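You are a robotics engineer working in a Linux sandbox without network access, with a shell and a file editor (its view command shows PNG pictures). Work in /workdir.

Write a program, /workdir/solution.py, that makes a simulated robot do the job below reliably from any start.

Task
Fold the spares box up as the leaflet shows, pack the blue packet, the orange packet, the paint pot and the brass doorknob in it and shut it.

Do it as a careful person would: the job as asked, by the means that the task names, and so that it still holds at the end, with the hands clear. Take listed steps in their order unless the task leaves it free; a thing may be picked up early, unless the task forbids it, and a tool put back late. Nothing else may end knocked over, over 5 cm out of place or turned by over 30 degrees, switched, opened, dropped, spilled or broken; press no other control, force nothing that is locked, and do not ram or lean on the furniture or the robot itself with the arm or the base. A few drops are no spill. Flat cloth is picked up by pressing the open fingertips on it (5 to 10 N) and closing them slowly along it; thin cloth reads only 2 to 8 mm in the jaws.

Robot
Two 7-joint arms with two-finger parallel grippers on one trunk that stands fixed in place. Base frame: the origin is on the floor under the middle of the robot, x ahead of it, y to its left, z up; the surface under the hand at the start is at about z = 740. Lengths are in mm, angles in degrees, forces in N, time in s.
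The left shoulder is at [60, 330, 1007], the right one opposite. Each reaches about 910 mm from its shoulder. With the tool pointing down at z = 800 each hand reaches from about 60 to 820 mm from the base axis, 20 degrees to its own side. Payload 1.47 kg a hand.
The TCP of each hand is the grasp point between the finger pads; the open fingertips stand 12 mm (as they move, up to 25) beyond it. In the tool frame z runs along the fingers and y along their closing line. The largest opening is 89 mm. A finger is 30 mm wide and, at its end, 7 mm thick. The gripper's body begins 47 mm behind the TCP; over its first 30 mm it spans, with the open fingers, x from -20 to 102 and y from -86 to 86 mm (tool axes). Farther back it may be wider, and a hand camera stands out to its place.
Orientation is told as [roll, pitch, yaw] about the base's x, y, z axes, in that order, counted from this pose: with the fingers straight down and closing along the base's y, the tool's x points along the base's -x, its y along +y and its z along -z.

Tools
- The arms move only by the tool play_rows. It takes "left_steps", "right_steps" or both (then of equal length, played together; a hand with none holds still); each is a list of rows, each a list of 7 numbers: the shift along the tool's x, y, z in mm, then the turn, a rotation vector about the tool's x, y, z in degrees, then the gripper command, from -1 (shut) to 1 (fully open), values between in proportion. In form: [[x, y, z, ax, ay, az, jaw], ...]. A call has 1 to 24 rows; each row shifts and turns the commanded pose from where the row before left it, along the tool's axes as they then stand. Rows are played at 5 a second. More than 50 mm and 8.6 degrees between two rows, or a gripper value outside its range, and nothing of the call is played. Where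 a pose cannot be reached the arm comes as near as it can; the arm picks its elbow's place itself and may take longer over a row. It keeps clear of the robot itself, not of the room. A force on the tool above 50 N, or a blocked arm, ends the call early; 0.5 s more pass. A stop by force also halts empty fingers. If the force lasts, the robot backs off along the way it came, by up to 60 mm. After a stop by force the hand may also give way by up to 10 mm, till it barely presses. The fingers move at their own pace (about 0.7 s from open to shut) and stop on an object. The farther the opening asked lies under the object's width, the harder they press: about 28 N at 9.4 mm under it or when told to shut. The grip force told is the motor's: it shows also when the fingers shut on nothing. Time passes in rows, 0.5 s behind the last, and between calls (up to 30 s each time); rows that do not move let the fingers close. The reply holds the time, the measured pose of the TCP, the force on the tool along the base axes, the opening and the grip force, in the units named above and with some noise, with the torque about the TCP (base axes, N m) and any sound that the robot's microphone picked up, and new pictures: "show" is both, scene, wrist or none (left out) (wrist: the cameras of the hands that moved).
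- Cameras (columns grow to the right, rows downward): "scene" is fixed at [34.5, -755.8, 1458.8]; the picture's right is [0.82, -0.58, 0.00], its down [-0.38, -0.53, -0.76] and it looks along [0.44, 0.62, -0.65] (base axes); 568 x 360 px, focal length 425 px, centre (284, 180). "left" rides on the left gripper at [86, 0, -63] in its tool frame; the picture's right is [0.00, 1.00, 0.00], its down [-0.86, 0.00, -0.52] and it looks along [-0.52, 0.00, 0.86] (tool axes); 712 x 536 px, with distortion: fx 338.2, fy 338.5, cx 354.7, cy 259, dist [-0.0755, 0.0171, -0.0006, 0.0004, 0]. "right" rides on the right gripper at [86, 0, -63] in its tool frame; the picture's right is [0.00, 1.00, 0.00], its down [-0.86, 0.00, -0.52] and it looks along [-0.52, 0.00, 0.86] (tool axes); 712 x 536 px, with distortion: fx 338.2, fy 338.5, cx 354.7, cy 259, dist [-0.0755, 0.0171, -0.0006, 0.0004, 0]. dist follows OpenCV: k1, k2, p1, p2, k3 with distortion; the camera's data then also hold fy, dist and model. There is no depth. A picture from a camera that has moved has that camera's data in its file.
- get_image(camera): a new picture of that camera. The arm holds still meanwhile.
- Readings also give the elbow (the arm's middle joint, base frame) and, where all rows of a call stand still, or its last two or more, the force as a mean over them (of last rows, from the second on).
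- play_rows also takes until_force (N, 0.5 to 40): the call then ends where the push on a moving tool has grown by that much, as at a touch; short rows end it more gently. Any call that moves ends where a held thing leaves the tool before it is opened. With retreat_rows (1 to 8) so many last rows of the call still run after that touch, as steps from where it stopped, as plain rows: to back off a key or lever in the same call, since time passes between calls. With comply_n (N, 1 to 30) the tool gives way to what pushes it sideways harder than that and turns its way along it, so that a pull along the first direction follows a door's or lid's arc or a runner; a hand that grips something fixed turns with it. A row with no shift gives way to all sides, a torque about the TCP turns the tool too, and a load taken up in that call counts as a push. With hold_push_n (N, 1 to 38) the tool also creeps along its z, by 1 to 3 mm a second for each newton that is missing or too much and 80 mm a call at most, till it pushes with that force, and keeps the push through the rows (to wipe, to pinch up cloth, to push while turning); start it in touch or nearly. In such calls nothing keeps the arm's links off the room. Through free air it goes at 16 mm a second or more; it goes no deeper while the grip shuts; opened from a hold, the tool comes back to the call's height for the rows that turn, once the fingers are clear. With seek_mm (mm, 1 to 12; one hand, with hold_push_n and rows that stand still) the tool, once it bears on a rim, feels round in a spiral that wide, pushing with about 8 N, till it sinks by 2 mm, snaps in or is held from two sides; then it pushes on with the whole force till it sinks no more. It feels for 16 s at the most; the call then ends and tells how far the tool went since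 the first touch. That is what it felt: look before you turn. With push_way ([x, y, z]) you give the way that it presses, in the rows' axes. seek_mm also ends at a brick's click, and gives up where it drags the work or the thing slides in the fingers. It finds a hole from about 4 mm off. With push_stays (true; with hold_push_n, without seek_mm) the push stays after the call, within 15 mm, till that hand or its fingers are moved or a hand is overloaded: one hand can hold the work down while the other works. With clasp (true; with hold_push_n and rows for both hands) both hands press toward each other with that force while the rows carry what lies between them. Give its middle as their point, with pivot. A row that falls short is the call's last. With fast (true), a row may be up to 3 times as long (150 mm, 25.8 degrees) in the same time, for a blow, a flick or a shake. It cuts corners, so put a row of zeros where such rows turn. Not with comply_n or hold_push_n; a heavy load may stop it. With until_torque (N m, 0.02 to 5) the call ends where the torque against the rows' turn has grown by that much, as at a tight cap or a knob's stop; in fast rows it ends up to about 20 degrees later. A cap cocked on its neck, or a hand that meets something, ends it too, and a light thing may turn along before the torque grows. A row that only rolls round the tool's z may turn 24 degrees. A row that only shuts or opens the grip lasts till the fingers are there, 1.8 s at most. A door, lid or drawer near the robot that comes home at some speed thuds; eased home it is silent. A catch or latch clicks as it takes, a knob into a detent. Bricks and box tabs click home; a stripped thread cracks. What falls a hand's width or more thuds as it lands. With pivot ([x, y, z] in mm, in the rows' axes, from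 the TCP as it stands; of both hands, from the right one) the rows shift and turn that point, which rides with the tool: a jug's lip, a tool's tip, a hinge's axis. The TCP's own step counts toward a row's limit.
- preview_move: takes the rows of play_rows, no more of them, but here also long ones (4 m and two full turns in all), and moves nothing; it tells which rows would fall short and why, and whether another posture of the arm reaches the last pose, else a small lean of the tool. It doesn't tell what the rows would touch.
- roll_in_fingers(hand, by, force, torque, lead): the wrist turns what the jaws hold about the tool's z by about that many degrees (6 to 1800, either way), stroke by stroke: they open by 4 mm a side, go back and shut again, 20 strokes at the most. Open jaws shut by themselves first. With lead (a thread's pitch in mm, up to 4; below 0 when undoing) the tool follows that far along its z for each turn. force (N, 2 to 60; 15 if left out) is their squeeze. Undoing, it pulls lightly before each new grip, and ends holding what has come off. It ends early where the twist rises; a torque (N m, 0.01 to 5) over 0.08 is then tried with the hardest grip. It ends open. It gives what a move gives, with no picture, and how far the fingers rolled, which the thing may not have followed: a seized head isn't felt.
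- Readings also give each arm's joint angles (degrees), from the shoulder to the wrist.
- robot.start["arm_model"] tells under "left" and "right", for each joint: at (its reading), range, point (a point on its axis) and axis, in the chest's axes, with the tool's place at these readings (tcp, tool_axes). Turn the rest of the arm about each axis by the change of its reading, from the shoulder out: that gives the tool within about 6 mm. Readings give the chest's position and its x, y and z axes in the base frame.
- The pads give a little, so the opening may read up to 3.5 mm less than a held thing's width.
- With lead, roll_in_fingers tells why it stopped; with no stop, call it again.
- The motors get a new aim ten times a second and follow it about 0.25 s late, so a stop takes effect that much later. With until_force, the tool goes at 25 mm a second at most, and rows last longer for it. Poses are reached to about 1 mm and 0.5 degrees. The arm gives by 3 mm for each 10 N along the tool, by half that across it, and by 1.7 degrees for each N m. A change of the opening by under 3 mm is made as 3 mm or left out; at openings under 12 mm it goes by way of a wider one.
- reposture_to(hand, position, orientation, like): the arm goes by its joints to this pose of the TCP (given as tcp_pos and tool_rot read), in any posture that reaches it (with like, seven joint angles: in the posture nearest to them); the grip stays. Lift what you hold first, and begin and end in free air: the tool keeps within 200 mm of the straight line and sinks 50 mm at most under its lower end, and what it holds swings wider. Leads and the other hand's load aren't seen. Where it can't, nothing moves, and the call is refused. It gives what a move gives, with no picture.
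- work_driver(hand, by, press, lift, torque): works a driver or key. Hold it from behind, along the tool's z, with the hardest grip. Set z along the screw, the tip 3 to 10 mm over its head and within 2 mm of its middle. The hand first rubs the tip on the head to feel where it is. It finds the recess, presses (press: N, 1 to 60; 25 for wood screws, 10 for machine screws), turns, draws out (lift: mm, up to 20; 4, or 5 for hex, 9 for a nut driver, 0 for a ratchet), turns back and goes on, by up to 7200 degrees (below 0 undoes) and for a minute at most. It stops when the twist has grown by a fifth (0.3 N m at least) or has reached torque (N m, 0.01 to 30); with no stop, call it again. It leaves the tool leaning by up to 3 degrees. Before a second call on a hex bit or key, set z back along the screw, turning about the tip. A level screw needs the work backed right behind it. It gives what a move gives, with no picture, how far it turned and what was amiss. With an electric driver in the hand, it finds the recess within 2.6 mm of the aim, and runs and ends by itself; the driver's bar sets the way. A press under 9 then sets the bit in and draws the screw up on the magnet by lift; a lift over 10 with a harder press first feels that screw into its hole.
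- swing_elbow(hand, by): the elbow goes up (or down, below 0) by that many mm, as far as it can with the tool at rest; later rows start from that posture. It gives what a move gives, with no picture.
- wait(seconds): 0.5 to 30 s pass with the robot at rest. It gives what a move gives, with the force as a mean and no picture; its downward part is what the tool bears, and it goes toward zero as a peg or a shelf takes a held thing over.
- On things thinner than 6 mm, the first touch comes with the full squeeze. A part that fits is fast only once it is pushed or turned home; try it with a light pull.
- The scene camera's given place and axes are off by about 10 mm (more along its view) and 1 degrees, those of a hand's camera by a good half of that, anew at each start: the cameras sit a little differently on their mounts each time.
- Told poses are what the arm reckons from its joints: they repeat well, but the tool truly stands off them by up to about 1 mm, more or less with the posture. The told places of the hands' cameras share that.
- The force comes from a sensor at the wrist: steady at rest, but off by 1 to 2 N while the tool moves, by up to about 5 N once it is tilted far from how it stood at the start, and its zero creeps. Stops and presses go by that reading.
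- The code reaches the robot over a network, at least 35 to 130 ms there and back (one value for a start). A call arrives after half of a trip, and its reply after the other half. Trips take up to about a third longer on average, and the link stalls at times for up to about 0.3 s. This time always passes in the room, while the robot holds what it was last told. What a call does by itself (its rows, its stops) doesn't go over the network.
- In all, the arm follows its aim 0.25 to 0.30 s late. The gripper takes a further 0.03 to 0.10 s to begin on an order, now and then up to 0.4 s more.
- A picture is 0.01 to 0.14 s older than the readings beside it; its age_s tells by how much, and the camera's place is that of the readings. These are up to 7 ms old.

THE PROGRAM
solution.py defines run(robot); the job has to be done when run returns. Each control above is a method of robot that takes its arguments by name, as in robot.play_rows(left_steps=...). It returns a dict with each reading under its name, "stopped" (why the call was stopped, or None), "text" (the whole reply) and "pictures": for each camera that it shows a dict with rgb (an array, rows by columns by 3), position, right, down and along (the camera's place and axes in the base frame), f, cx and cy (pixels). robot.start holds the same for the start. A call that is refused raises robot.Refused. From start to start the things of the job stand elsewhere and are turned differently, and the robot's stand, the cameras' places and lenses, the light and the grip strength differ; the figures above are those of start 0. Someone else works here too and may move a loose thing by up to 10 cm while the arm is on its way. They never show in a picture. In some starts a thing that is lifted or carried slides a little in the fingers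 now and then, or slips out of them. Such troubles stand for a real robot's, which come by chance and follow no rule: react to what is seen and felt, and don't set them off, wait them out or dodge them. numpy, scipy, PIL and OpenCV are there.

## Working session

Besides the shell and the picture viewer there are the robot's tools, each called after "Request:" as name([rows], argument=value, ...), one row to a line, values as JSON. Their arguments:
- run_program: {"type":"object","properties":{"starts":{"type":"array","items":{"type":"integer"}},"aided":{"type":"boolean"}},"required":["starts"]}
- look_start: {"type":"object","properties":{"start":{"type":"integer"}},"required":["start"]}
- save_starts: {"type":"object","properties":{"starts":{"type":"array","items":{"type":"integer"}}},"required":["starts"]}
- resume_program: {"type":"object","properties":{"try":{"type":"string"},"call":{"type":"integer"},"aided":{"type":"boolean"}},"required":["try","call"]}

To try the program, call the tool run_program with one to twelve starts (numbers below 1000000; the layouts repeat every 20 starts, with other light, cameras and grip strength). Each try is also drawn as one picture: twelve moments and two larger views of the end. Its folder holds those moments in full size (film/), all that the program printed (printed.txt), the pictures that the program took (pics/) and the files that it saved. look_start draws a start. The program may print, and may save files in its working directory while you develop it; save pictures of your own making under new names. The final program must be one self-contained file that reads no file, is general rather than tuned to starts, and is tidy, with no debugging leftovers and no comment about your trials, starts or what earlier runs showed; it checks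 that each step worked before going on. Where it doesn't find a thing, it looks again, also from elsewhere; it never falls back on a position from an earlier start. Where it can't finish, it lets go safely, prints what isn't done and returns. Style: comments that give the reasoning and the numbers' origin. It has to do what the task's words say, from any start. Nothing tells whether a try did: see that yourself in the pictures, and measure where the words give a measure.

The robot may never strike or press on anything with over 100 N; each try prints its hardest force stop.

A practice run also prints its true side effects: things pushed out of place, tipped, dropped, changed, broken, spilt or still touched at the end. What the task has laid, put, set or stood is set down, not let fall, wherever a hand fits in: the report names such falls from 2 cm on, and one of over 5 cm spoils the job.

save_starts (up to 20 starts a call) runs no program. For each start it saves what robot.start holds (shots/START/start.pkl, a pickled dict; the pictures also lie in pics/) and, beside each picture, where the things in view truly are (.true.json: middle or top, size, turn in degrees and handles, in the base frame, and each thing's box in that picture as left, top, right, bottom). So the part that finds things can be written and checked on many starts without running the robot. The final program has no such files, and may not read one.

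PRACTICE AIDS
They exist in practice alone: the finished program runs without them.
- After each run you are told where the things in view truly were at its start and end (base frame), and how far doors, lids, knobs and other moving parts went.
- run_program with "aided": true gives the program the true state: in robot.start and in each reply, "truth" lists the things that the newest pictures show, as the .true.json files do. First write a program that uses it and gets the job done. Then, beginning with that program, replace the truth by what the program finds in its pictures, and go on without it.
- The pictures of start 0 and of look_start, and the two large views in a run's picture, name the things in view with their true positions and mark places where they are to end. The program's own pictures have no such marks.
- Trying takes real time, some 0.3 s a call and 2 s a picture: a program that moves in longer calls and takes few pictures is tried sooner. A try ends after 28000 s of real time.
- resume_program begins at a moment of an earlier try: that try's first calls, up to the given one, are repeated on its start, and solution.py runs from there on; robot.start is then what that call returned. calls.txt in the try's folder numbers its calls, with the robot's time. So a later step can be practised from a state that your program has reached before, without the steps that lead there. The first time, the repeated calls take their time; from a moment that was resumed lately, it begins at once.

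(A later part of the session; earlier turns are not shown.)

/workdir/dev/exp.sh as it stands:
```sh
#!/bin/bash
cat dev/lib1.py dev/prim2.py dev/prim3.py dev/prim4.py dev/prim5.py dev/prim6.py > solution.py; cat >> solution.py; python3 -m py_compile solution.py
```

Request:
resume_program(try="052_start0", call=192, aided=true)

```text
start 0: the program ran to its end; ended at 605 s after 113 calls; force stops 9, the hardest at 62 N; side effects: none; picture: runs/054_start0/film.png
truly, at the start (base frame, mm): spares box middle [424.0, -71.0, 741.0], turned 11.0 degrees; blue packet middle [622.0, -232.0, 751.0], turned 94.0 degrees; spares box inside top [424.0, -70.0, 743.0], turned 11.0 degrees; orange packet middle [368.0, -450.0, 752.0], turned 44.0 degrees; paint pot middle [613.0, -321.0, 758.0], turned -11.0 degrees; brass doorknob middle [423.0, -282.0, 755.0], turned -98.0 degrees; spares box right back ear middle [510.0, 63.0, 741.0], turned to 0.0 degrees (shut 90.0, open 0.0); spares box right side middle [532.0, -49.0, 741.0], turned to 0.0 degrees (shut 90.0, open 0.0); spares box back wall middle [401.0, 42.0, 741.0], turned to -0.0 degrees (shut 90.0, open 0.0); spares box right lid wing middle [478.0, 174.0, 741.0], turned to 0.0 degrees (shut 90.0, open 0.0); spares box leaflet middle [735.0, 200.0, 873.0], turned -88.0 degrees; spares box lid middle [379.0, 151.0, 741.0], turned to 0.0 degrees (shut 90.0, open 0.0); spares box right front ear middle [555.0, -165.0, 741.0], turned to -0.0 degrees (shut 90.0, open 0.0); spares box front wall middle [447.0, -185.0, 741.0], turned to -0.0 degrees (shut 90.0, open 0.0); spares box left back ear middle [293.0, 20.0, 741.0], turned to 0.0 degrees (shut 90.0, open 0.0); spares box left side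 middle [315.0, -93.0, 741.0], turned to 0.0 degrees (shut 90.0, open 0.0)
truly, at the end (base frame, mm): spares box middle [410.0, -47.0, 742.0], turned 1.0 degrees; blue packet middle [540.0, -467.0, 751.0], turned 0.0 degrees; spares box inside top [410.0, -45.0, 743.0], turned 1.0 degrees; orange packet middle [368.0, -450.0, 752.0], turned 44.0 degrees; paint pot middle [584.0, -378.0, 758.0], turned -11.0 degrees; brass doorknob middle [466.0, -392.0, 755.0], turned -98.0 degrees; spares box inner wall middle [411.0, -155.0, 794.0], turned to 44.7 degrees (shut 90.0, open 0.0); spares box lid flap middle [406.0, 285.0, 741.0], turned to 0.0 degrees (shut 90.0, open 0.0); spares box lid middle [407.0, 179.0, 741.0], turned to 0.0 degrees (shut 90.0, open 0.0); spares box wall top middle [412.0, -174.0, 777.0], turned to 57.3 degrees (shut 90.0, open 0.0); spares box left front ear middle [354.0, -134.0, 765.0], turned to 93.0 degrees (shut 90.0, open 0.0); spares box right front ear middle [468.0, -135.0, 765.0], turned to 90.0 degrees (shut 90.0, open 0.0); spares box front wall middle [411.0, -157.0, 757.0], turned to 41.1 degrees (shut 90.0, open 0.0); spares box left lid wing middle [306.0, 181.0, 742.0], turned to 0.0 degrees (shut 90.0, open 0.0); spares box right lid wing middle [508.0, 184.0, 742.0], turned to 0.0 degrees (shut 90.0, open 0.0); spares box left side middle [324.0, -48.0, 766.0], turned to 91.2 degrees (shut 90.0, open 0.0)
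truly, parts that move: spares box right back ear turns from 90 (shut) to 0 (open) degrees: 0 at the start, 0 to 90 on the way, 90 at the end; spares box right side turns from 90 (shut) to 0 (open) degrees: 0 at the start, 0 to 90.8 on the way, 90.7 at the end; spares box back wall turns from 90 (shut) to 0 (open) degrees: -0 at the start, -0 to -0 on the way, -0 at the end; spares box right lid wing turns from 90 (shut) to 0 (open) degrees: 0 at the start, 0 to 0 on the way, 0 at the end; spares box lid turns from 90 (shut) to 0 (open) degrees: 0 at the start, 0 to 0 on the way, 0 at the end; spares box right front ear turns from 90 (shut) to 0 (open) degrees: -0 at the start, -0 to 92.9 on the way, 90 at the end; spares box front wall turns from 90 (shut) to 0 (open) degrees: -0 at the start, -0 to 90.5 on the way, 41.1 at the end; spares box left back ear turns from 90 (shut) to 0 (open) degrees: 0 at the start, 0 to 88.8 on the way, 88.8 at the end
0 [1,2] f50/52 t83/57 i8/45; rolling the front wall in: stopped in row 6 (right hand): the force on the tool passed its limit at 59 N (the readings are from after the stop); the c
1 f46/47 t56/57 i42/45; rolling the front wall in: stopped in row 6 (right hand): the force on the tool passed its limit at 62 N (the readings are from after the stop); the c
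2 f42/42 t60/57 i39/45; AGAIN rolling the front wall in; rolling the front wall in: stopped in row 6 (right hand): the force on the tool passed its limit at 57 N (the readings are from after the stop); the c
3 f39/41 t62/57 i36/45; AGAIN rolling the front wall in; rolling the front wall in: stopped in row 6 (right hand): the force on the tool passed its limit at 61 N (the readings are from after the stop); the c
4 [2,1] f39/41 t63/57 i35/45; AGAIN rolling the front wall in; rolling the front wall in: stopped in row 6 (right hand): the force on the tool passed its limit at 59 N (the readings are from after the stop); the c
5 f40/41 t61/57 i37/45; AGAIN rolling the front wall in; rolling the front wall in: stopped in row 6 (right hand): the force on the tool passed its limit at 59 N (the readings are from after the stop); the c
6 f40/41 t62/57 i37/45; AGAIN rolling the front wall in; rolling the front wall in: stopped in row 6 (right hand): the force on the tool passed its limit at 60 N (the readings are from after the stop); the c
7 f40/41 t63/57 i36/45; AGAIN rolling the front wall in; rolling the front wall in: stopped in row 6 (right hand): the force on the tool passed its limit at 60 N (the readings are from after the stop); the c
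8 f40/41 t62/57 i37/45; AGAIN rolling the front wall in; rolling the front wall in: stopped in row 6 (right hand): the force on the tool passed its limit at 57 N (the readings are from after the stop); the c
9 f39/41 t62/57 i37/45; 
FAILED rolling the front wall in GiveUp('it does not come right') ['fold_front:1121', 'ensure:1300', 'ensure:771'] [405.  253.4 904.8] [ 409.8 -117.9  956.1]
```

```bash
cd /workdir && cat src/a_core.py && cat src/d_run.py && cat src/exp.sh && cat dev/dbg.py
```

```text
"""Fold the spares box, pack the four things in it and shut it.

Lengths are in mm, angles in degrees, forces in N.  The box's own frame has its origin on the table under the
middle of the base, y toward the lid and x toward the side that is farther from the robot.
"""
import re
from contextlib import suppress

import cv2
import numpy as np
from scipy.optimize import least_squares
from scipy.spatial.transform import Rotation

X, Y, Z = np.eye(3)
HANDS = ('left', 'right')
SHOULDER = {'left': np.array([60.0, 330.0]), 'right': np.array([60.0, -330.0])}
TABLE = 740.0
# A wrist nearer than about 170 mm to its own shoulder's axis meets the upper arm.
ARM_ROOM = 187.0
# A finger is 30 mm wide and 7 mm thick at its end; its nib, the last 2.7 mm, is set back from the pad's sides.
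HALF_FINGER, FINGER_THICK, NIB = 15.0, 7.0, 2.2
FULL_OPEN = 89.0
# Arm and fingers give 1 mm to so many newtons across the tool.
GIVE = 1.8


class Trouble(Exception):
    """A step went wrong in a way that another go may mend."""


class GiveUp(Exception):
    """A step could not be done."""


def vec(*a):
    return np.array(a, float)


def unit(deg):
    return vec(np.cos(np.radians(deg)), np.sin(np.radians(deg)))


def turn(axis, deg):
    return Rotation.from_rotvec(np.radians(deg) * np.asarray(axis, float)).as_matrix()


def down(yaw):
    """The tool's axes with the fingers straight down.  The camera is at -x for yaw 0, at -y for 90, and so on."""
    return turn(Z, yaw) @ np.diag([-1.0, 1.0, -1.0])


def tip_depth(width):
    """How far the fingertips stand beyond the TCP: they swing on 55 mm links, from 12 mm (open) to 25 mm."""
    return np.sqrt(55.0 ** 2 - (width / 2 - 9.0) ** 2) - 29.9


class Frame:
    """A place on the table with a heading."""

    def __init__(self, x, y, yaw):
        self.origin, self.yaw, self.axes = vec(x, y, TABLE), yaw, turn(Z, yaw)

    def world(self, p):
        return self.origin + np.asarray(p, float) @ self.axes.T

    def local(self, p):
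        return (np.asarray(p, float) - self.origin) @ self.axes

    def child(self, x, y, yaw):
        return Frame(*self.world((x, y, 0))[:2], self.yaw + yaw)

    def aim(self, p, axes, width, edge=0.0):
        """The waypoint that puts the middle of the fingertips (moved by edge along the tool's x) at p."""
        axes = self.axes @ axes
        return self.world(p) - axes @ vec(edge, 0, tip_depth(width)), axes, width


WORLD = Frame(0, 0, 0)


class Arms:
    """Turns waypoints (TCP, tool axes, opening) into rows and keeps track of what was commanded."""

    def __init__(self, robot):
        self.robot, self.reply = robot, robot.start
        self.command = {}
        self.opening = {h: self.width(h) for h in HANDS}
        self.holding = {}
        self.sync(*HANDS)

    def pose(self, hand):
        axes = Rotation.from_euler('xyz', self.reply[hand + '_tool_rot'], degrees=True).as_matrix() @ down(0)
        return vec(*self.reply[hand + '_tcp_pos']), axes

    def width(self, hand):
        return self.reply[hand + '_width']

    def force(self, hand):
        return vec(*self.reply[hand + '_wrist_force'])

    def tip(self, hand, edge=0.0):
        p, axes = self.pose(hand)
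        return p + axes @ vec(edge, 0, tip_depth(self.width(hand)))

    def sync(self, *hands):
        for hand in hands:
            self.command[hand] = self.pose(hand)

    def shifted(self, hand, by=(0, 0, 0), width=None):
        p, axes = self.command[hand]
        return p + by, axes, self.opening[hand] if width is None else width

    @staticmethod
    def unpack(hand, p, axes):
        """Place, lean and yaw.  The last joint allows one turn, which begins at the bearing from the shoulder."""
        normal = np.cross(-Z, axes[:, 2])
        lean = normal * np.arctan2(np.linalg.norm(normal), -axes[2, 2]) / max(np.linalg.norm(normal), 1e-9)
        upright = Rotation.from_rotvec(-lean).as_matrix() @ axes
        yaw = np.degrees(np.arctan2(-upright[0, 1], upright[1, 1]))
        dx, dy = p[:2] - SHOULDER[hand]
        bearing = np.degrees(np.arctan2(dy, dx)) - 10
        return np.r_[p, np.degrees(lean), bearing + (yaw - bearing) % 360]

    def plan(self, paths, step, swing, rows):
        """The rows of each hand, and for each row the number of the waypoint that it leads to."""
        plan, leads_to = {h: [] for h in paths}, []
        for k in range(max(map(len, paths.values()))):
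            legs, count = {}, rows
            for hand, path in paths.items():
                p, axes, self.opening[hand] = path[min(k, len(path) - 1)]
                a = self.unpack(hand, *self.command[hand])
                d = self.unpack(hand, p, axes) - a
                legs[hand] = a, d
                count = max(count, np.linalg.norm(d[:3]) / step, np.linalg.norm(d[3:]) / swing)
            count = int(np.ceil(count - 1e-6))
            leads_to += [k] * count
            for hand, (a, d) in legs.items():
                jaw = float(np.clip(2 * self.opening[hand] / FULL_OPEN - 1, -1, 1))
                for i in range(1, count + 1):
                    q = a + d * i / count
                    (p0, axes0), axes = self.command[hand], turn(q[3:6], 1) @ down(q[6])
                    twist = Rotation.from_matrix(axes0.T @ axes).as_rotvec(degrees=True)
                    plan[hand].append([*map(float, axes0.T @ (q[:3] - p0)), *map(float, twist), jaw])
                    self.command[hand] = q[:3], axes
        return plan, leads_to

    def move(self, step=40, swing=7.5, rows=1, left=None, right=None, carrying=False, **options):
        """Go through the waypoints, at least `rows` rows to each.  True if until_force ended it by a touch."""
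        paths = {h: p if isinstance(p, list) else [p] for h, p in zip(HANDS, (left, right)) if p is not None}
        for _ in range(6):
            plan, leads_to = self.plan(paths, step, swing, rows)
            for first in range(0, len(leads_to), 24):
                steps = {h + '_steps': r[first:first + 24] for h, r in plan.items()}
                self.reply = self.robot.play_rows(**steps, **options)
                stop, text = self.reply['stopped'] or '', self.reply['text']
                if stop or 'out of reach' in text:
                    break
            else:
                return False
            self.sync(*paths)
            if 'as was asked' in stop:
                return True
            if 'held thing' not in stop or carrying:
                raise Trouble(stop or re.search(r'.*out of reach.*', text).group())
            # Card that springs out from between the fingers also counts as a lost load: just go on.
            k = leads_to[first + int(re.search(r'row (\d+)', stop).group(1)) - 1]
            paths = {h: p[min(k, len(p) - 1):] for h, p in paths.items()}
        raise Trouble('the move keeps being stopped')

    def pause(self, hand, seconds, width=None):
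        self.move(rows=round(5 * seconds), **{hand: self.shifted(hand, width=width)})

    def travel(self, clear=90, **goals):
        """Up till the fingertips are `clear` over the table, across, and down to the goals in free air."""
        paths = {}
        for hand, (p, axes, width) in goals.items():
            if self.holding.pop(hand, None):
                self.move(**{hand: self.shifted(hand, 30 * Z)})
                self.sync(hand)
            rise = max(0, TABLE + clear - self.tip(hand)[2])
            over = max(0, TABLE + clear - (p + axes[:, 2] * tip_depth(width))[2])
            paths[hand] = [self.shifted(hand, rise * Z), (p + over * Z, axes, width), (p, axes, width)]
            if not over:
                paths[hand].pop()
        self.move(48, **paths)
        # In free air the tool is where it is told to be, so this takes out what earlier contacts left over.
        self.sync(*goals)

    def hold(self, hand, goal, push, against):
        """Press the work down on the table with one hand, and keep pressing."""
        p, axes, width = goal
        if hand not in self.holding or np.linalg.norm(self.pose(hand)[0] - p) > 12:
            self.travel(**{hand: (p + 4 * Z, axes, width)})
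            self.holding[hand] = push, self.force(hand)
            self.press(hand, vec(0, 0, 0), 6)
        self.brace(hand, against)

    def brace(self, hand, against):
        """Load the holding hand sideways against a coming push, so that its give doesn't let the card slide.

        Pressing with a leaning tool leaves a sideways force too."""
        lacking = self.force(hand) - self.holding[hand][1] - against
        self.press(hand, lacking * (1, 1, 0) / GIVE, 3)

    def press(self, hand, by, rows):
        way = [float(v) for v in self.command[hand][1].T @ -Z]
        self.move(rows=rows, hold_push_n=self.holding[hand][0], push_way=way, push_stays=True,
                  **{hand: self.shifted(hand, by)})
        self.sync(hand)

    def let_go(self):
        """Open a little and go straight up, out of whatever the fingers were in."""
        self.holding.clear()
        for hand in HANDS:
            self.sync(hand)
            rise, width = max(0, TABLE + 130 - self.tip(hand)[2]), min(self.width(hand) + 20, FULL_OPEN)
            with suppress(Trouble):
                self.move(15, rows=3, **{hand: [self.shifted(hand, min(rise, 2) * Z, width),
                                                self.shifted(hand, rise * Z, width)]})
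            self.sync(hand)

    def reposture(self):
        """Both arms elbow up over their own halves of the table, whichever way their wrists were wound."""
        for hand, side in zip(HANDS, (1, -1)):
            self.reply = self.robot.reposture_to(hand=hand, position=[430, 250 * side, 1050], orientation=[0, 0, 180],
                                                 like=[12, -20, 0, 120, 0, 78, 12])
            self.sync(hand)


def run(robot):
    job = Job(robot)
    try:
        job.work()
        print('The box is folded, packed and shut.')
    except (Trouble, GiveUp, robot.Refused) as reason:
        print(f'Not finished: stopped while {job.doing}: {reason}')
        with suppress(robot.Refused):
            job.arms.let_go()
#!/bin/bash
cat src/a_core.py src/b_eyes.py src/c_job.py dev/dbg.py > solution.py; cat >> solution.py; python3 -m py_compile solution.py


# ---- practice only ----
import pickle, traceback
LR = {1: 'right', -1: 'left'}
NAMES = {'front': 'front wall', 'top': 'wall top', 'inner': 'inner wall', 'back': 'back wall', 'lid': 'lid', 'flap': 'lid flap'}
for s_ in (1, -1):
    NAMES['side', s_] = LR[s_] + ' side'; NAMES['wing', s_] = LR[s_] + ' lid wing'
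    NAMES['ear', s_, 1] = LR[s_] + ' back ear'; NAMES['ear', s_, -1] = LR[s_] + ' front ear'
class D: all = {}; box = None; n = 0; job = None; last = None
def take(r):
    th = {t['name'].replace('spares box ', ''): t for t in r.get('truth', [])}; D.all.update(th); est = []
    for n, loc in (('right front ear', (111.25, -88.2)), ('left front ear', (-111.25, -88.2)), ('right back ear', (111.25, 88.2)), ('left back ear', (-111.25, 88.2)), ('front wall', (0, -91.6)), ('back wall', (0, 91.6)), ('left side', (-86.5, 0)), ('right side', (86.5, 0)), ('lid', (0, 139.7)), ('lid flap', (0, 313)), ('right lid wing', (82.2, 226.6)), ('left lid wing', (-82.2, 226.6))):
        if n in th and abs(th[n]['pivot'][2] - 741.5) < 1.1: est.append((loc, th[n]['pivot'][:2]))
    if 'spares box' in th: est.append(((0, 0), th['spares box']['centre'][:2]))
    if len(est) > 2:
        A = np.array([e[0] for e in est], float); B = np.array([e[1] for e in est], float); a = A - A.mean(0); b = B - B.mean(0)
        yaw = np.degrees(np.arctan2((a[:, 0] * b[:, 1] - a[:, 1] * b[:, 0]).sum(), (a * b).sum()))
        D.box = Frame(*(B.mean(0) - turn(Z, yaw)[:2, :2] @ A.mean(0)), yaw)
    return th
def snap(self, hand):
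    r = self.robot.get_image(camera=hand); th = take(r); pic = dict(r['pictures'][hand]); pic['rgb'] = cv2.imencode('.png', pic['rgb'])[1]
    j = D.job; fr = lambda f: f and (*f.origin[:2], f.yaw)
    D.last = dict(hand=hand, tag=j.doing, pic=pic, truth=dict(D.all), now=th, box=fr(D.box), poses={h: (*j.arms.pose(h), j.arms.width(h)) for h in HANDS},
                  state=dict(box=fr(self.box), angles=dict(self.angles), mounts={h: m.copy() for h, m in self.mounts.items()}, things={n: (fr(t.frame), t.size, t.floor) for n, t in self.things.items()}, edge=j.edge, goal=fr(j.goal), bare=np.packbits(self.bare)))
    pickle.dump(D.last, open(f'v{D.n:02d}.pkl', 'wb')); D.n += 1
    return Picture(r['pictures'][hand], self.mounts[hand])
Eyes.snap = snap
watch0 = Eyes.watch
def watch(self, picture, panel=None):
    before = dict(self.angles); ok = watch0(self, picture, panel); D.last['panel'] = panel; pickle.dump(D.last, open(f'v{D.n - 1:02d}.pkl', 'wb'))
    names = {'front': ['front', 'top', 'inner'], 'lid': ['back', 'lid']}.get(panel, [panel]) if panel else []
    e = (0, 0)
    if D.box is not None:
        c = picture.cast(vec(356, 150), 0); e = (self.box.world(D.box.local(c)) - c)[:2]
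    tr = [D.all.get(NAMES[n], {}).get('now', np.nan) for n in names]
    if not ok or abs(np.array(e)).max() > 2.5 or any(self.angles[n] > 8 or t > 8 for n, t in zip(names, tr)):
        print(f"{D.n - 1}{'' if ok else '!!'}", *([f'[{e[0]:.0f},{e[1]:.0f}]'] * int(abs(np.array(e)).max() > 1.5)), *[(n if isinstance(n, str) else n[0])[0] + f'{self.angles[n]:.0f}' + (f'/{t:.0f}' if t == t else '') for n, t in zip(names, tr)], end='; ')
    return ok
Eyes.watch = watch
ensure0 = Job.ensure
def ensure(self, what, done, step, *a):
    n = [0]
    def step1(p):
        n[0] += 1
        if n[0] > (2 if 'front' in what or 'sliding' in what else 4 if 'pack' in what else 1): print('AGAIN', what, end='; ')
        step(p)
    ensure0(self, what, done, step1, *a)
Job.ensure = ensure
def restore(job, st):
    e = job.eyes; e.box = Frame(*st['box']); e.angles = dict(st['angles']); job.edge = st['edge']; job.goal = st['goal'] and Frame(*st['goal'])
    for h in HANDS: e.mounts[h][:] = st['mounts'][h]
    e.things = {n: Thing(Frame(*f), s, fl) for n, (f, s, fl) in st['things'].items()}
    e.bare = np.unpackbits(st['bare'])[:e.bare.size].reshape(e.bare.shape) > 0 if 'bare' in st else e.bare
cal0 = Job.calibrate
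def cal(self):
    cal0(self); e = self.eyes
    print('cal %.2f' % e.score, 'q %.2f' % min(a / b for a, b in e.quality), *([(e.box.origin - D.box.origin)[:2].round(1), round(e.box.yaw - D.box.yaw, 1)] if D.box else []), 'n', D.n, end='; ')
Job.calibrate = cal
sl0 = Job.slide_blank
def sl(self):
    print('edge', self.edge, 'n', D.n, end='; '); sl0(self); print('at', self.box.origin[:2].round(), round(self.box.yaw, 1), end='; ')
Job.slide_blank = sl
held0 = Picture.held
def held(self, name, m):
    r = held0(self, name, m); D.h = getattr(D, 'h', []) + [r]
    if len(D.h) == 2: print(name[:3], D.h[1] - D.h[0], end='; '); D.h = []
    return r
Picture.held = held
take0 = Job.take
def take1(self, *a): D.h = []; return take0(self, *a)
Job.take = take1
move0 = Arms.move
def move(self, *a, **k):
    try: return move0(self, *a, **k)
    finally:
        if 'click' in self.reply['text']: print('click' * self.reply['text'].count('click'), end=' ')
Arms.move = move
def body(job): job.work()
def run(robot):
    job = D.job = Job(robot); take(robot.start)
    try: body(job); print('DONE')
    except Exception as e:
        print('\nFAILED', job.doing, repr(e)[:200], [f'{f.name}:{f.lineno}' for f in traceback.extract_tb(e.__traceback__)][2:], job.arms.pose('left')[0], job.arms.pose('right')[0])
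```

```bash
cd /workdir && sed -n 1,330p src/c_job.py
```

```text
class Lever:
    """One hand turning one panel up about its crease.

    Its frame has the crease as the y axis and x (called u) pointing out along the flat panel.  The fingers stand
    side by side along the panel's edge and push with their narrow faces."""

    def __init__(self, arms, hand, frame, length, width, camera_in=True):
        self.arms, self.hand, self.frame, self.length, self.width = arms, hand, frame, length, width
        self.axes, self.edge = down(0 if camera_in else 180), HALF_FINGER * (1 if camera_in else -1)
        self.felt, self.pressed = vec(0, 0, 0), 4.5

    def at(self, u, z, lean=0, lead=0, lift=0):
        """The foremost of the fingertips' inner corners at u, the lowest at z; one finger leads and lifts by so many mm."""
        span = self.width + 8
        tilt = turn(Z, np.degrees(lead / span)) @ turn(X, np.degrees(lift / span)) @ turn(Y, lean)
        p = vec(u + abs(lead) / 2, 0, z + lift / 2) + self.felt
        return self.frame.aim(p, tilt @ self.axes, self.width, self.edge)

    def move(self, path, *args, **options):
        return self.arms.move(*args, **{self.hand: path}, **options)

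    def tip(self):
        return self.frame.local(self.arms.tip(self.hand, self.edge))

    def touch(self, goal, force):
        touched = self.move(goal, 1, until_force=force)
        self.arms.sync(self.hand)
        return touched

    def pry(self, push):
        """Get the fingertips 6 mm below the edge of a flat panel.

        No finger fits under 3 mm of card.  So one nib presses on the cut edge and lifts it by friction as the
        hand rocks; then the other finger, still down on the table, takes over with its pad, and the first comes
        down beside it.  Where the panel overhangs the table, both pads can simply lift it; where no edge is
        felt, it is off the table already."""
        length, lead, lift = self.length, 2 * NIB, 5.5
        self.felt = vec(0, 0, 0)
        self.arms.travel(**{self.hand: self.at(length + 6, 6, 0, lead)})
        self.move(self.at(length + 6, 4, 0, lead))
        on_table = self.touch(self.at(length + 6, -4, 0, lead), 2.5)
        if on_table:
            self.felt[2], z = self.tip()[2], 0
        else:
            lead, z = 0, -6
        self.move(self.at(length + 5, z, 0, lead))
        free = self.arms.force(self.hand)
        if not self.touch(self.at(length - 10, z, 0, lead), 4):
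            return
        u = self.tip()[0] - lead / 2 - push / GIVE
        self.move(self.at(u, z, 0, lead), 2)
        lacking = push - (self.arms.force(self.hand) - free) @ self.frame.axes[:, 0]
        if lacking > 1:
            u -= min(3.5, lacking / 1.5)
            self.move(self.at(u, z, 0, lead), 2)
        if on_table:
            self.move(self.at(u, 0.3, 0, lead, lift), swing=2)
            self.move([self.at(u, 0.3, 0, -3, lift), self.at(u, 0.3, 0, -3), self.at(u, 0.3)], swing=2.5)
        else:
            self.move(self.at(u - 1, 2), 2)
        self.felt[0] = self.tip()[0] - length + 0.5
        self.pressed = self.tip()[0] - u

    def arc(self, angle):
        """The fingers behind the panel's edge when it stands at this angle.

        As soon as the table leaves room, they lean by 18 degrees so that their faces lift, and press in less."""
        corner = (0, HALF) + self.length * unit(angle) + HALF * unit(angle - 90)
        lean = np.interp(angle, [60, 100], [18, 8]) if angle > 60 else np.interp(corner[1], [8.5, 16.7], [0, 18])
        overlap = np.interp(angle, [40, 70], [7.5, 9])
        press = np.interp(angle, [15, 35, 60], [self.pressed, 5.5, 4.5])
        face = max(90 - lean, angle)
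        u, z = corner - overlap * unit(face) - press * unit(face - 90)
        return self.at(u, max(z, 0.7 + (2 * HALF_FINGER - NIB) * unit(lean)[1]), lean)

    def raise_to(self, top, push):
        self.pry(push)
        self.move([self.arc(a) for a in (*np.arange(12, 66, 6), *np.arange(68, top - 3, 9.4), top)])

    def crease(self, top, push):
        """Bend to top and hold: after 4 s a crease keeps 0.65 of its bend beyond 12 degrees."""
        self.raise_to(top, push)
        self.arms.pause(self.hand, 4.2)
        free = min(80, 0.65 * (top - 12) - 15)
        u = self.length * unit(free)[0] + 16
        self.move([self.arc(a) for a in np.linspace(top - 12, free, 4)] + [self.at(u, 40, 5), self.at(u, 80)])


class Job:
    # Where the things go in the box: that leaves the fingers room beside them, and the wings and the flap theirs.
    PLACES = dict(zip(THINGS, ((-35, 35), (35, 35), (35, -35), (-35, -35))))
    # The middle of a wing's straight edge.
    WING_AT = 232
    # A nib slips off the cut edge under a push of less than about 8 N, and shoves the box at 12 N.
    PUSHES = 9, 8.3, 9.7

    def __init__(self, robot):
        self.arms, self.eyes = Arms(robot), Eyes(robot)
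        self.doing, self.edge, self.goal = 'finding the blank', None, None
        self.dropped, self.slides = set(), dict.fromkeys(THINGS, 0)

    @property
    def box(self):
        return self.eyes.box

    def ensure(self, what, done, step, rounds=2):
        """Repeat a step, which is told how hard to pry, till a look shows that it is done."""
        for push in (*self.PUSHES * rounds, None):
            try:
                self.doing = what
                if done():
                    return
                if push:
                    step(push)
            except Trouble as trouble:
                print(f'{what}: {trouble}'[:150])
                self.arms.let_go()
        raise GiveUp('it does not come right')

    # ---- looking ----

    def find_box(self):
        """Look from high up, and from more places till the box is found."""
        pictures = []
        for x, y in ((430, 250), (330, 160), (500, 330)):
            self.arms.travel(250, left=WORLD.aim((x, y, 300), down(180), 89), right=WORLD.aim((x, -y, 300), down(180), 89))
            pictures += [self.eyes.snap(hand) for hand in HANDS]
            if self.eyes.search_box(pictures):
                self.eyes.fit_box(pictures, (16, 8))
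                return
        raise GiveUp('the box is nowhere to be seen')

    def calibrate(self):
        """The cameras sit up to 20 mm off their told places.  Views of the flat blank from all round show how."""
        for _ in range(3):
            self.find_box()
            pictures = []
            for left, right, z, yaw in ((230, -110, 260, 270), (325, -165, 110, 270), (230, -110, 150, 180),
                                        (325, -165, 110, 90), (230, -110, 200, 90)):
                with suppress(Trouble):
                    self.arms.travel(left=self.box.aim((0, left, z), down(yaw), 89),
                                     right=self.box.aim((0, right, z), down(yaw), 89))
                pictures += [self.eyes.snap(hand) for hand in HANDS]
            if self.eyes.fit_box(pictures, (24, 12, 6, 4), calibrate=True):
                return
        raise GiveUp('the views of the blank do not agree')

    def view(self, hand, x, y, z, yaw, panel=None):
        """Look at the box from this place in its frame; that renews its pose and measures the panel's angle."""
        for _ in range(3):
            self.arms.travel(**{hand: self.box.aim((x, y, z), down(yaw), 80)})
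            picture = self.eyes.snap(hand)
            if self.eyes.watch(picture, panel):
                return picture
            self.find_box()
        raise GiveUp('the box does not look as it should')

    def angle(self, panel, *place):
        self.view(*place, panel=panel)
        return self.eyes.angles[panel]

    def park_left(self):
        self.arms.travel(left=WORLD.aim((350, 380, 250), down(180), 40))

    def look_round(self):
        """Find the things from above the table's right half; while one is missing, look from more places."""
        self.park_left()
        seen = {}
        for k, place in enumerate(((350, -330), (570, -330), (570, -60), (350, -60), (450, -560), (420, 130))):
            self.arms.travel(right=WORLD.aim((*place, 280), down(180), 89))
            picture = self.eyes.snap('right')
            self.eyes.read_table(picture)
            for name in THINGS:
                thing = self.eyes.sight(picture, name)
                if thing and (name not in seen or thing.fit > seen[name].fit):
                    seen[name] = thing
            if k and len(seen) == len(THINGS):
                self.eyes.things = seen
                return
        raise GiveUp('not found: ' + ', '.join(name for name in THINGS if name not in seen))

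    def spot(self, name):
        """Measure a thing from close above.  If it is gone from there, find it anew."""
        for _ in range(5):
            _, frame, _, opening = self.best_grip(name)
            self.arms.travel(right=self.over(frame, (35, 0, 110), opening))
            if name not in self.eyes.note_things(self.eyes.snap('right')):
                self.look_round()
            elif np.linalg.norm(self.eyes.things[name].frame.origin - frame.origin) < 25:
                return
        raise GiveUp(f'the {name} cannot be made out')

    # ---- carrying ----

    @staticmethod
    def over(frame, p, width):
        """A waypoint of the right hand with the fingers down.  Near its shoulder the wrist leans out of the way."""
        away = (frame.world(p) - (*SHOULDER['right'], 0)) * (1, 1, 0)
        lean = np.clip((230 - np.linalg.norm(away)) / 4, 0, 15)
        axis = np.cross(Z, away) @ frame.axes / np.linalg.norm(away)
        return frame.aim(p + 0.4 * lean * Z, turn(axis, lean) @ down(0), width)

    @staticmethod
    def room(frame, opening, obstacles):
        """How far the open fingers, standing on the table, keep from the obstacles.  They thicken upward."""
        x, y, z = abs(frame.local(obstacles)).T
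        return np.maximum(x - HALF_FINGER, y - opening / 2 - FINGER_THICK - 0.28 * z).min()

    def best_grip(self, name, any_way=False):
        """Room, frame, the thing's width there and the opening.  Only a packet's narrow way fits into the box."""
        thing, obstacles, grips = self.eyes.things[name], self.eyes.obstacles(name), []
        length, width, _ = thing.size
        ways = [(yaw, width) for yaw in range(105, 271, 15)] if length == width else \
            [(thing.frame.yaw, width), (thing.frame.yaw + 90, length)][:1 + any_way]
        for yaw, across in ways:
            frame = Frame(*thing.frame.origin[:2], 100 + (yaw - 100) % 180)
            for opening in np.minimum((across + 26, across + 12), FULL_OPEN):
                grips.append((self.room(frame, opening, obstacles), frame, across, opening))
        return max(grips, key=lambda g: min(g[0], 7) + (g[3] - g[2]) / 5 - g[2] / 20 - abs(g[1].yaw - 180) / 100)

    def take(self, name, here, width, opening):
        """Grip a thing; the opening that holds it."""
        # 4 mm under the width holds with 10 to 19 N, which the cartons bear.  The round brass needs and bears more.
        arms, shut = self.arms, width - (10 if name == 'brass doorknob' else 4)
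        arms.travel(right=self.over(here, (0, 0, 70), opening))
        low = self.over(here, (0, 0, self.eyes.things[name].floor + 5), shut)
        if arms.move(20, right=(*low[:2], opening), until_force=8):
            raise Trouble('the fingers came down on something')
        arms.pause('right', 1, shut)
        if arms.width('right') < shut + 1.2:
            raise Trouble('the grip is empty')
        return shut

    def carry(self, name, grip, place, floor):
        """Carry a thing 10 mm over all that stands, and set it down by feel."""
        arms, thing, (_, here, width, opening) = self.arms, self.eyes.things[name], grip
        shut, top = self.take(name, here, width, opening), self.eyes.obstacles(name)[:, 2].max() - TABLE + 15

        def go(*frames):
            arms.move(30, right=[self.over(frame, (0, 0, top), shut) for frame in frames], carrying=True)

        def seen_at():
            return self.eyes.snap('right').held(name, arms.tip('right') + 10 * Z)

        def lower():
            arms.move(5, right=self.over(place, (0, 0, floor), shut), until_force=3, carrying=True)
            arms.sync('right')
            return arms.tip('right')[2] - TABLE - floor

        self.dropped.add(name)
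        gate = self.gate(name) if floor else place
        before = floor and seen_at()
        go(here, gate)
        # A thing that has slid in the fingers would catch on the wall (8 pixels are 4 mm).  It is set down in front
        # of the box and taken anew; one that does so every time is carried higher.
        if floor and not abs(seen_at() - before) < 8:
            self.slides[name] += 1
            if self.slides[name] > 2:
                top += 25
                go(gate)
            else:
                place, floor = gate, 0
        go(place)
        if lower() > 21 and floor:
            # It has met the wall or another thing.
            go(place, gate)
            place, floor = gate, 0
            lower()
        if arms.width('right') > shut + 1.2:
            self.dropped.remove(name)
        arms.pause('right', 0.6, width + 14)
        arms.move(right=arms.shifted('right', 75 * Z))
        self.eyes.things[name] = Thing(place.child(0, 0, thing.frame.yaw - here.yaw), thing.size, floor)

    def pick_and_place(self, name, place):
        """Carry a thing to its place in the box or, with no place, aside.  A cramped thing is freed first."""
        self.spot(name)
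        things = self.eyes.things
        if self.best_grip(name, not place)[0] < 0:
            nearest = sorted(things, key=lambda n: np.linalg.norm(things[n].frame.origin - things[name].frame.origin))
            name, place = max(nearest[:2], key=lambda n: self.best_grip(n, True)[0]), None
            self.spot(name)
        grip = self.best_grip(name, not place)
        self.carry(name, grip, place or self.free_spot(name), CARD if place else 0)

    # ---- making room ----

    def workplace(self):
        """Where the blank is to lie: square, and as near as the arms allow, clear of what stands behind it.

        Its near side must lie wholly on the table with room for a finger, or else well over the edge.  And it lies
        so far to the right that the left wrist has room at the lid's near wing."""
        x = max(375, self.edge + (110 if self.edge > 255 else 152))
        wrist = x - 228 - SHOULDER['left'][0]
        y = SHOULDER['left'][1] - self.WING_AT - np.sqrt(max(0, ARM_ROOM ** 2 - wrist ** 2))
        return Frame(x, min(y, 10), 0)

    def stages(self):
        """The blank's way: it turns about its middle, as friction makes it, and then goes along the table."""
        middle, goal = self.box.child(0, MIDDLE, 0), self.goal.origin
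        yaws = np.linspace(middle.yaw, 0, int(abs(middle.yaw) / 3) + 2)
        frames = [Frame(*middle.origin[:2], yaw).child(0, -MIDDLE, 0) for yaw in yaws]
        x, y, _ = frames[-1].origin
        # Friction at the pushing fingers lets it go up to 10 degrees aslant.
        far = abs(goal[1] - y)
        end = np.clip(goal[0], x - 0.17 * far, x + 0.17 * far), goal[1]
        return frames + [Frame(*q, 0) for q in np.linspace((x, y), end, int(far / 22) + 2)]

    def in_the_way(self, p):
        """Whether a thing at p would be met by the sliding blank, or by the fingers that work round it."""
        x, y, _ = self.goal.local(p)
        return (abs(x) < 240 and y > -285) or any(
            (abs(x) < 185 and y > -240) or (abs(x) < 135 and y > -285)
            for x, y, _ in (frame.local(p) for frame in self.stages()))

    def gate(self, name):
        """A place in front of the box, as far from the other things as may be."""
        obstacles = self.eyes.obstacles(name)
        return max((self.box.child(x, y, 270) for y in (-165, -195) for x in (0, 35, 70, 105)),
                   key=lambda frame: min(self.room(frame, 70, obstacles), 30))

    def free_spot(self, name):
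        """The nearest bare place beyond the blank's front with room for the fingers."""
        things = self.eyes.things
        spots = [vec(x, y, TABLE) for x in np.arange(max(300, self.edge + 70), self.edge + 340, 15)
                 for y in np.arange(self.goal.origin[1] - 310, -600, -15)]
        for spot in sorted(spots, key=lambda s: np.linalg.norm(s - things[name].frame.origin)):
            if (all(np.linalg.norm(spot - t.frame.origin) > 100 for n, t in things.items() if n != name)
                    and not self.in_the_way(spot + 20 * Y) and self.eyes.is_bare(spot[:2], 45)):
                return Frame(*spot[:2], 180)
```

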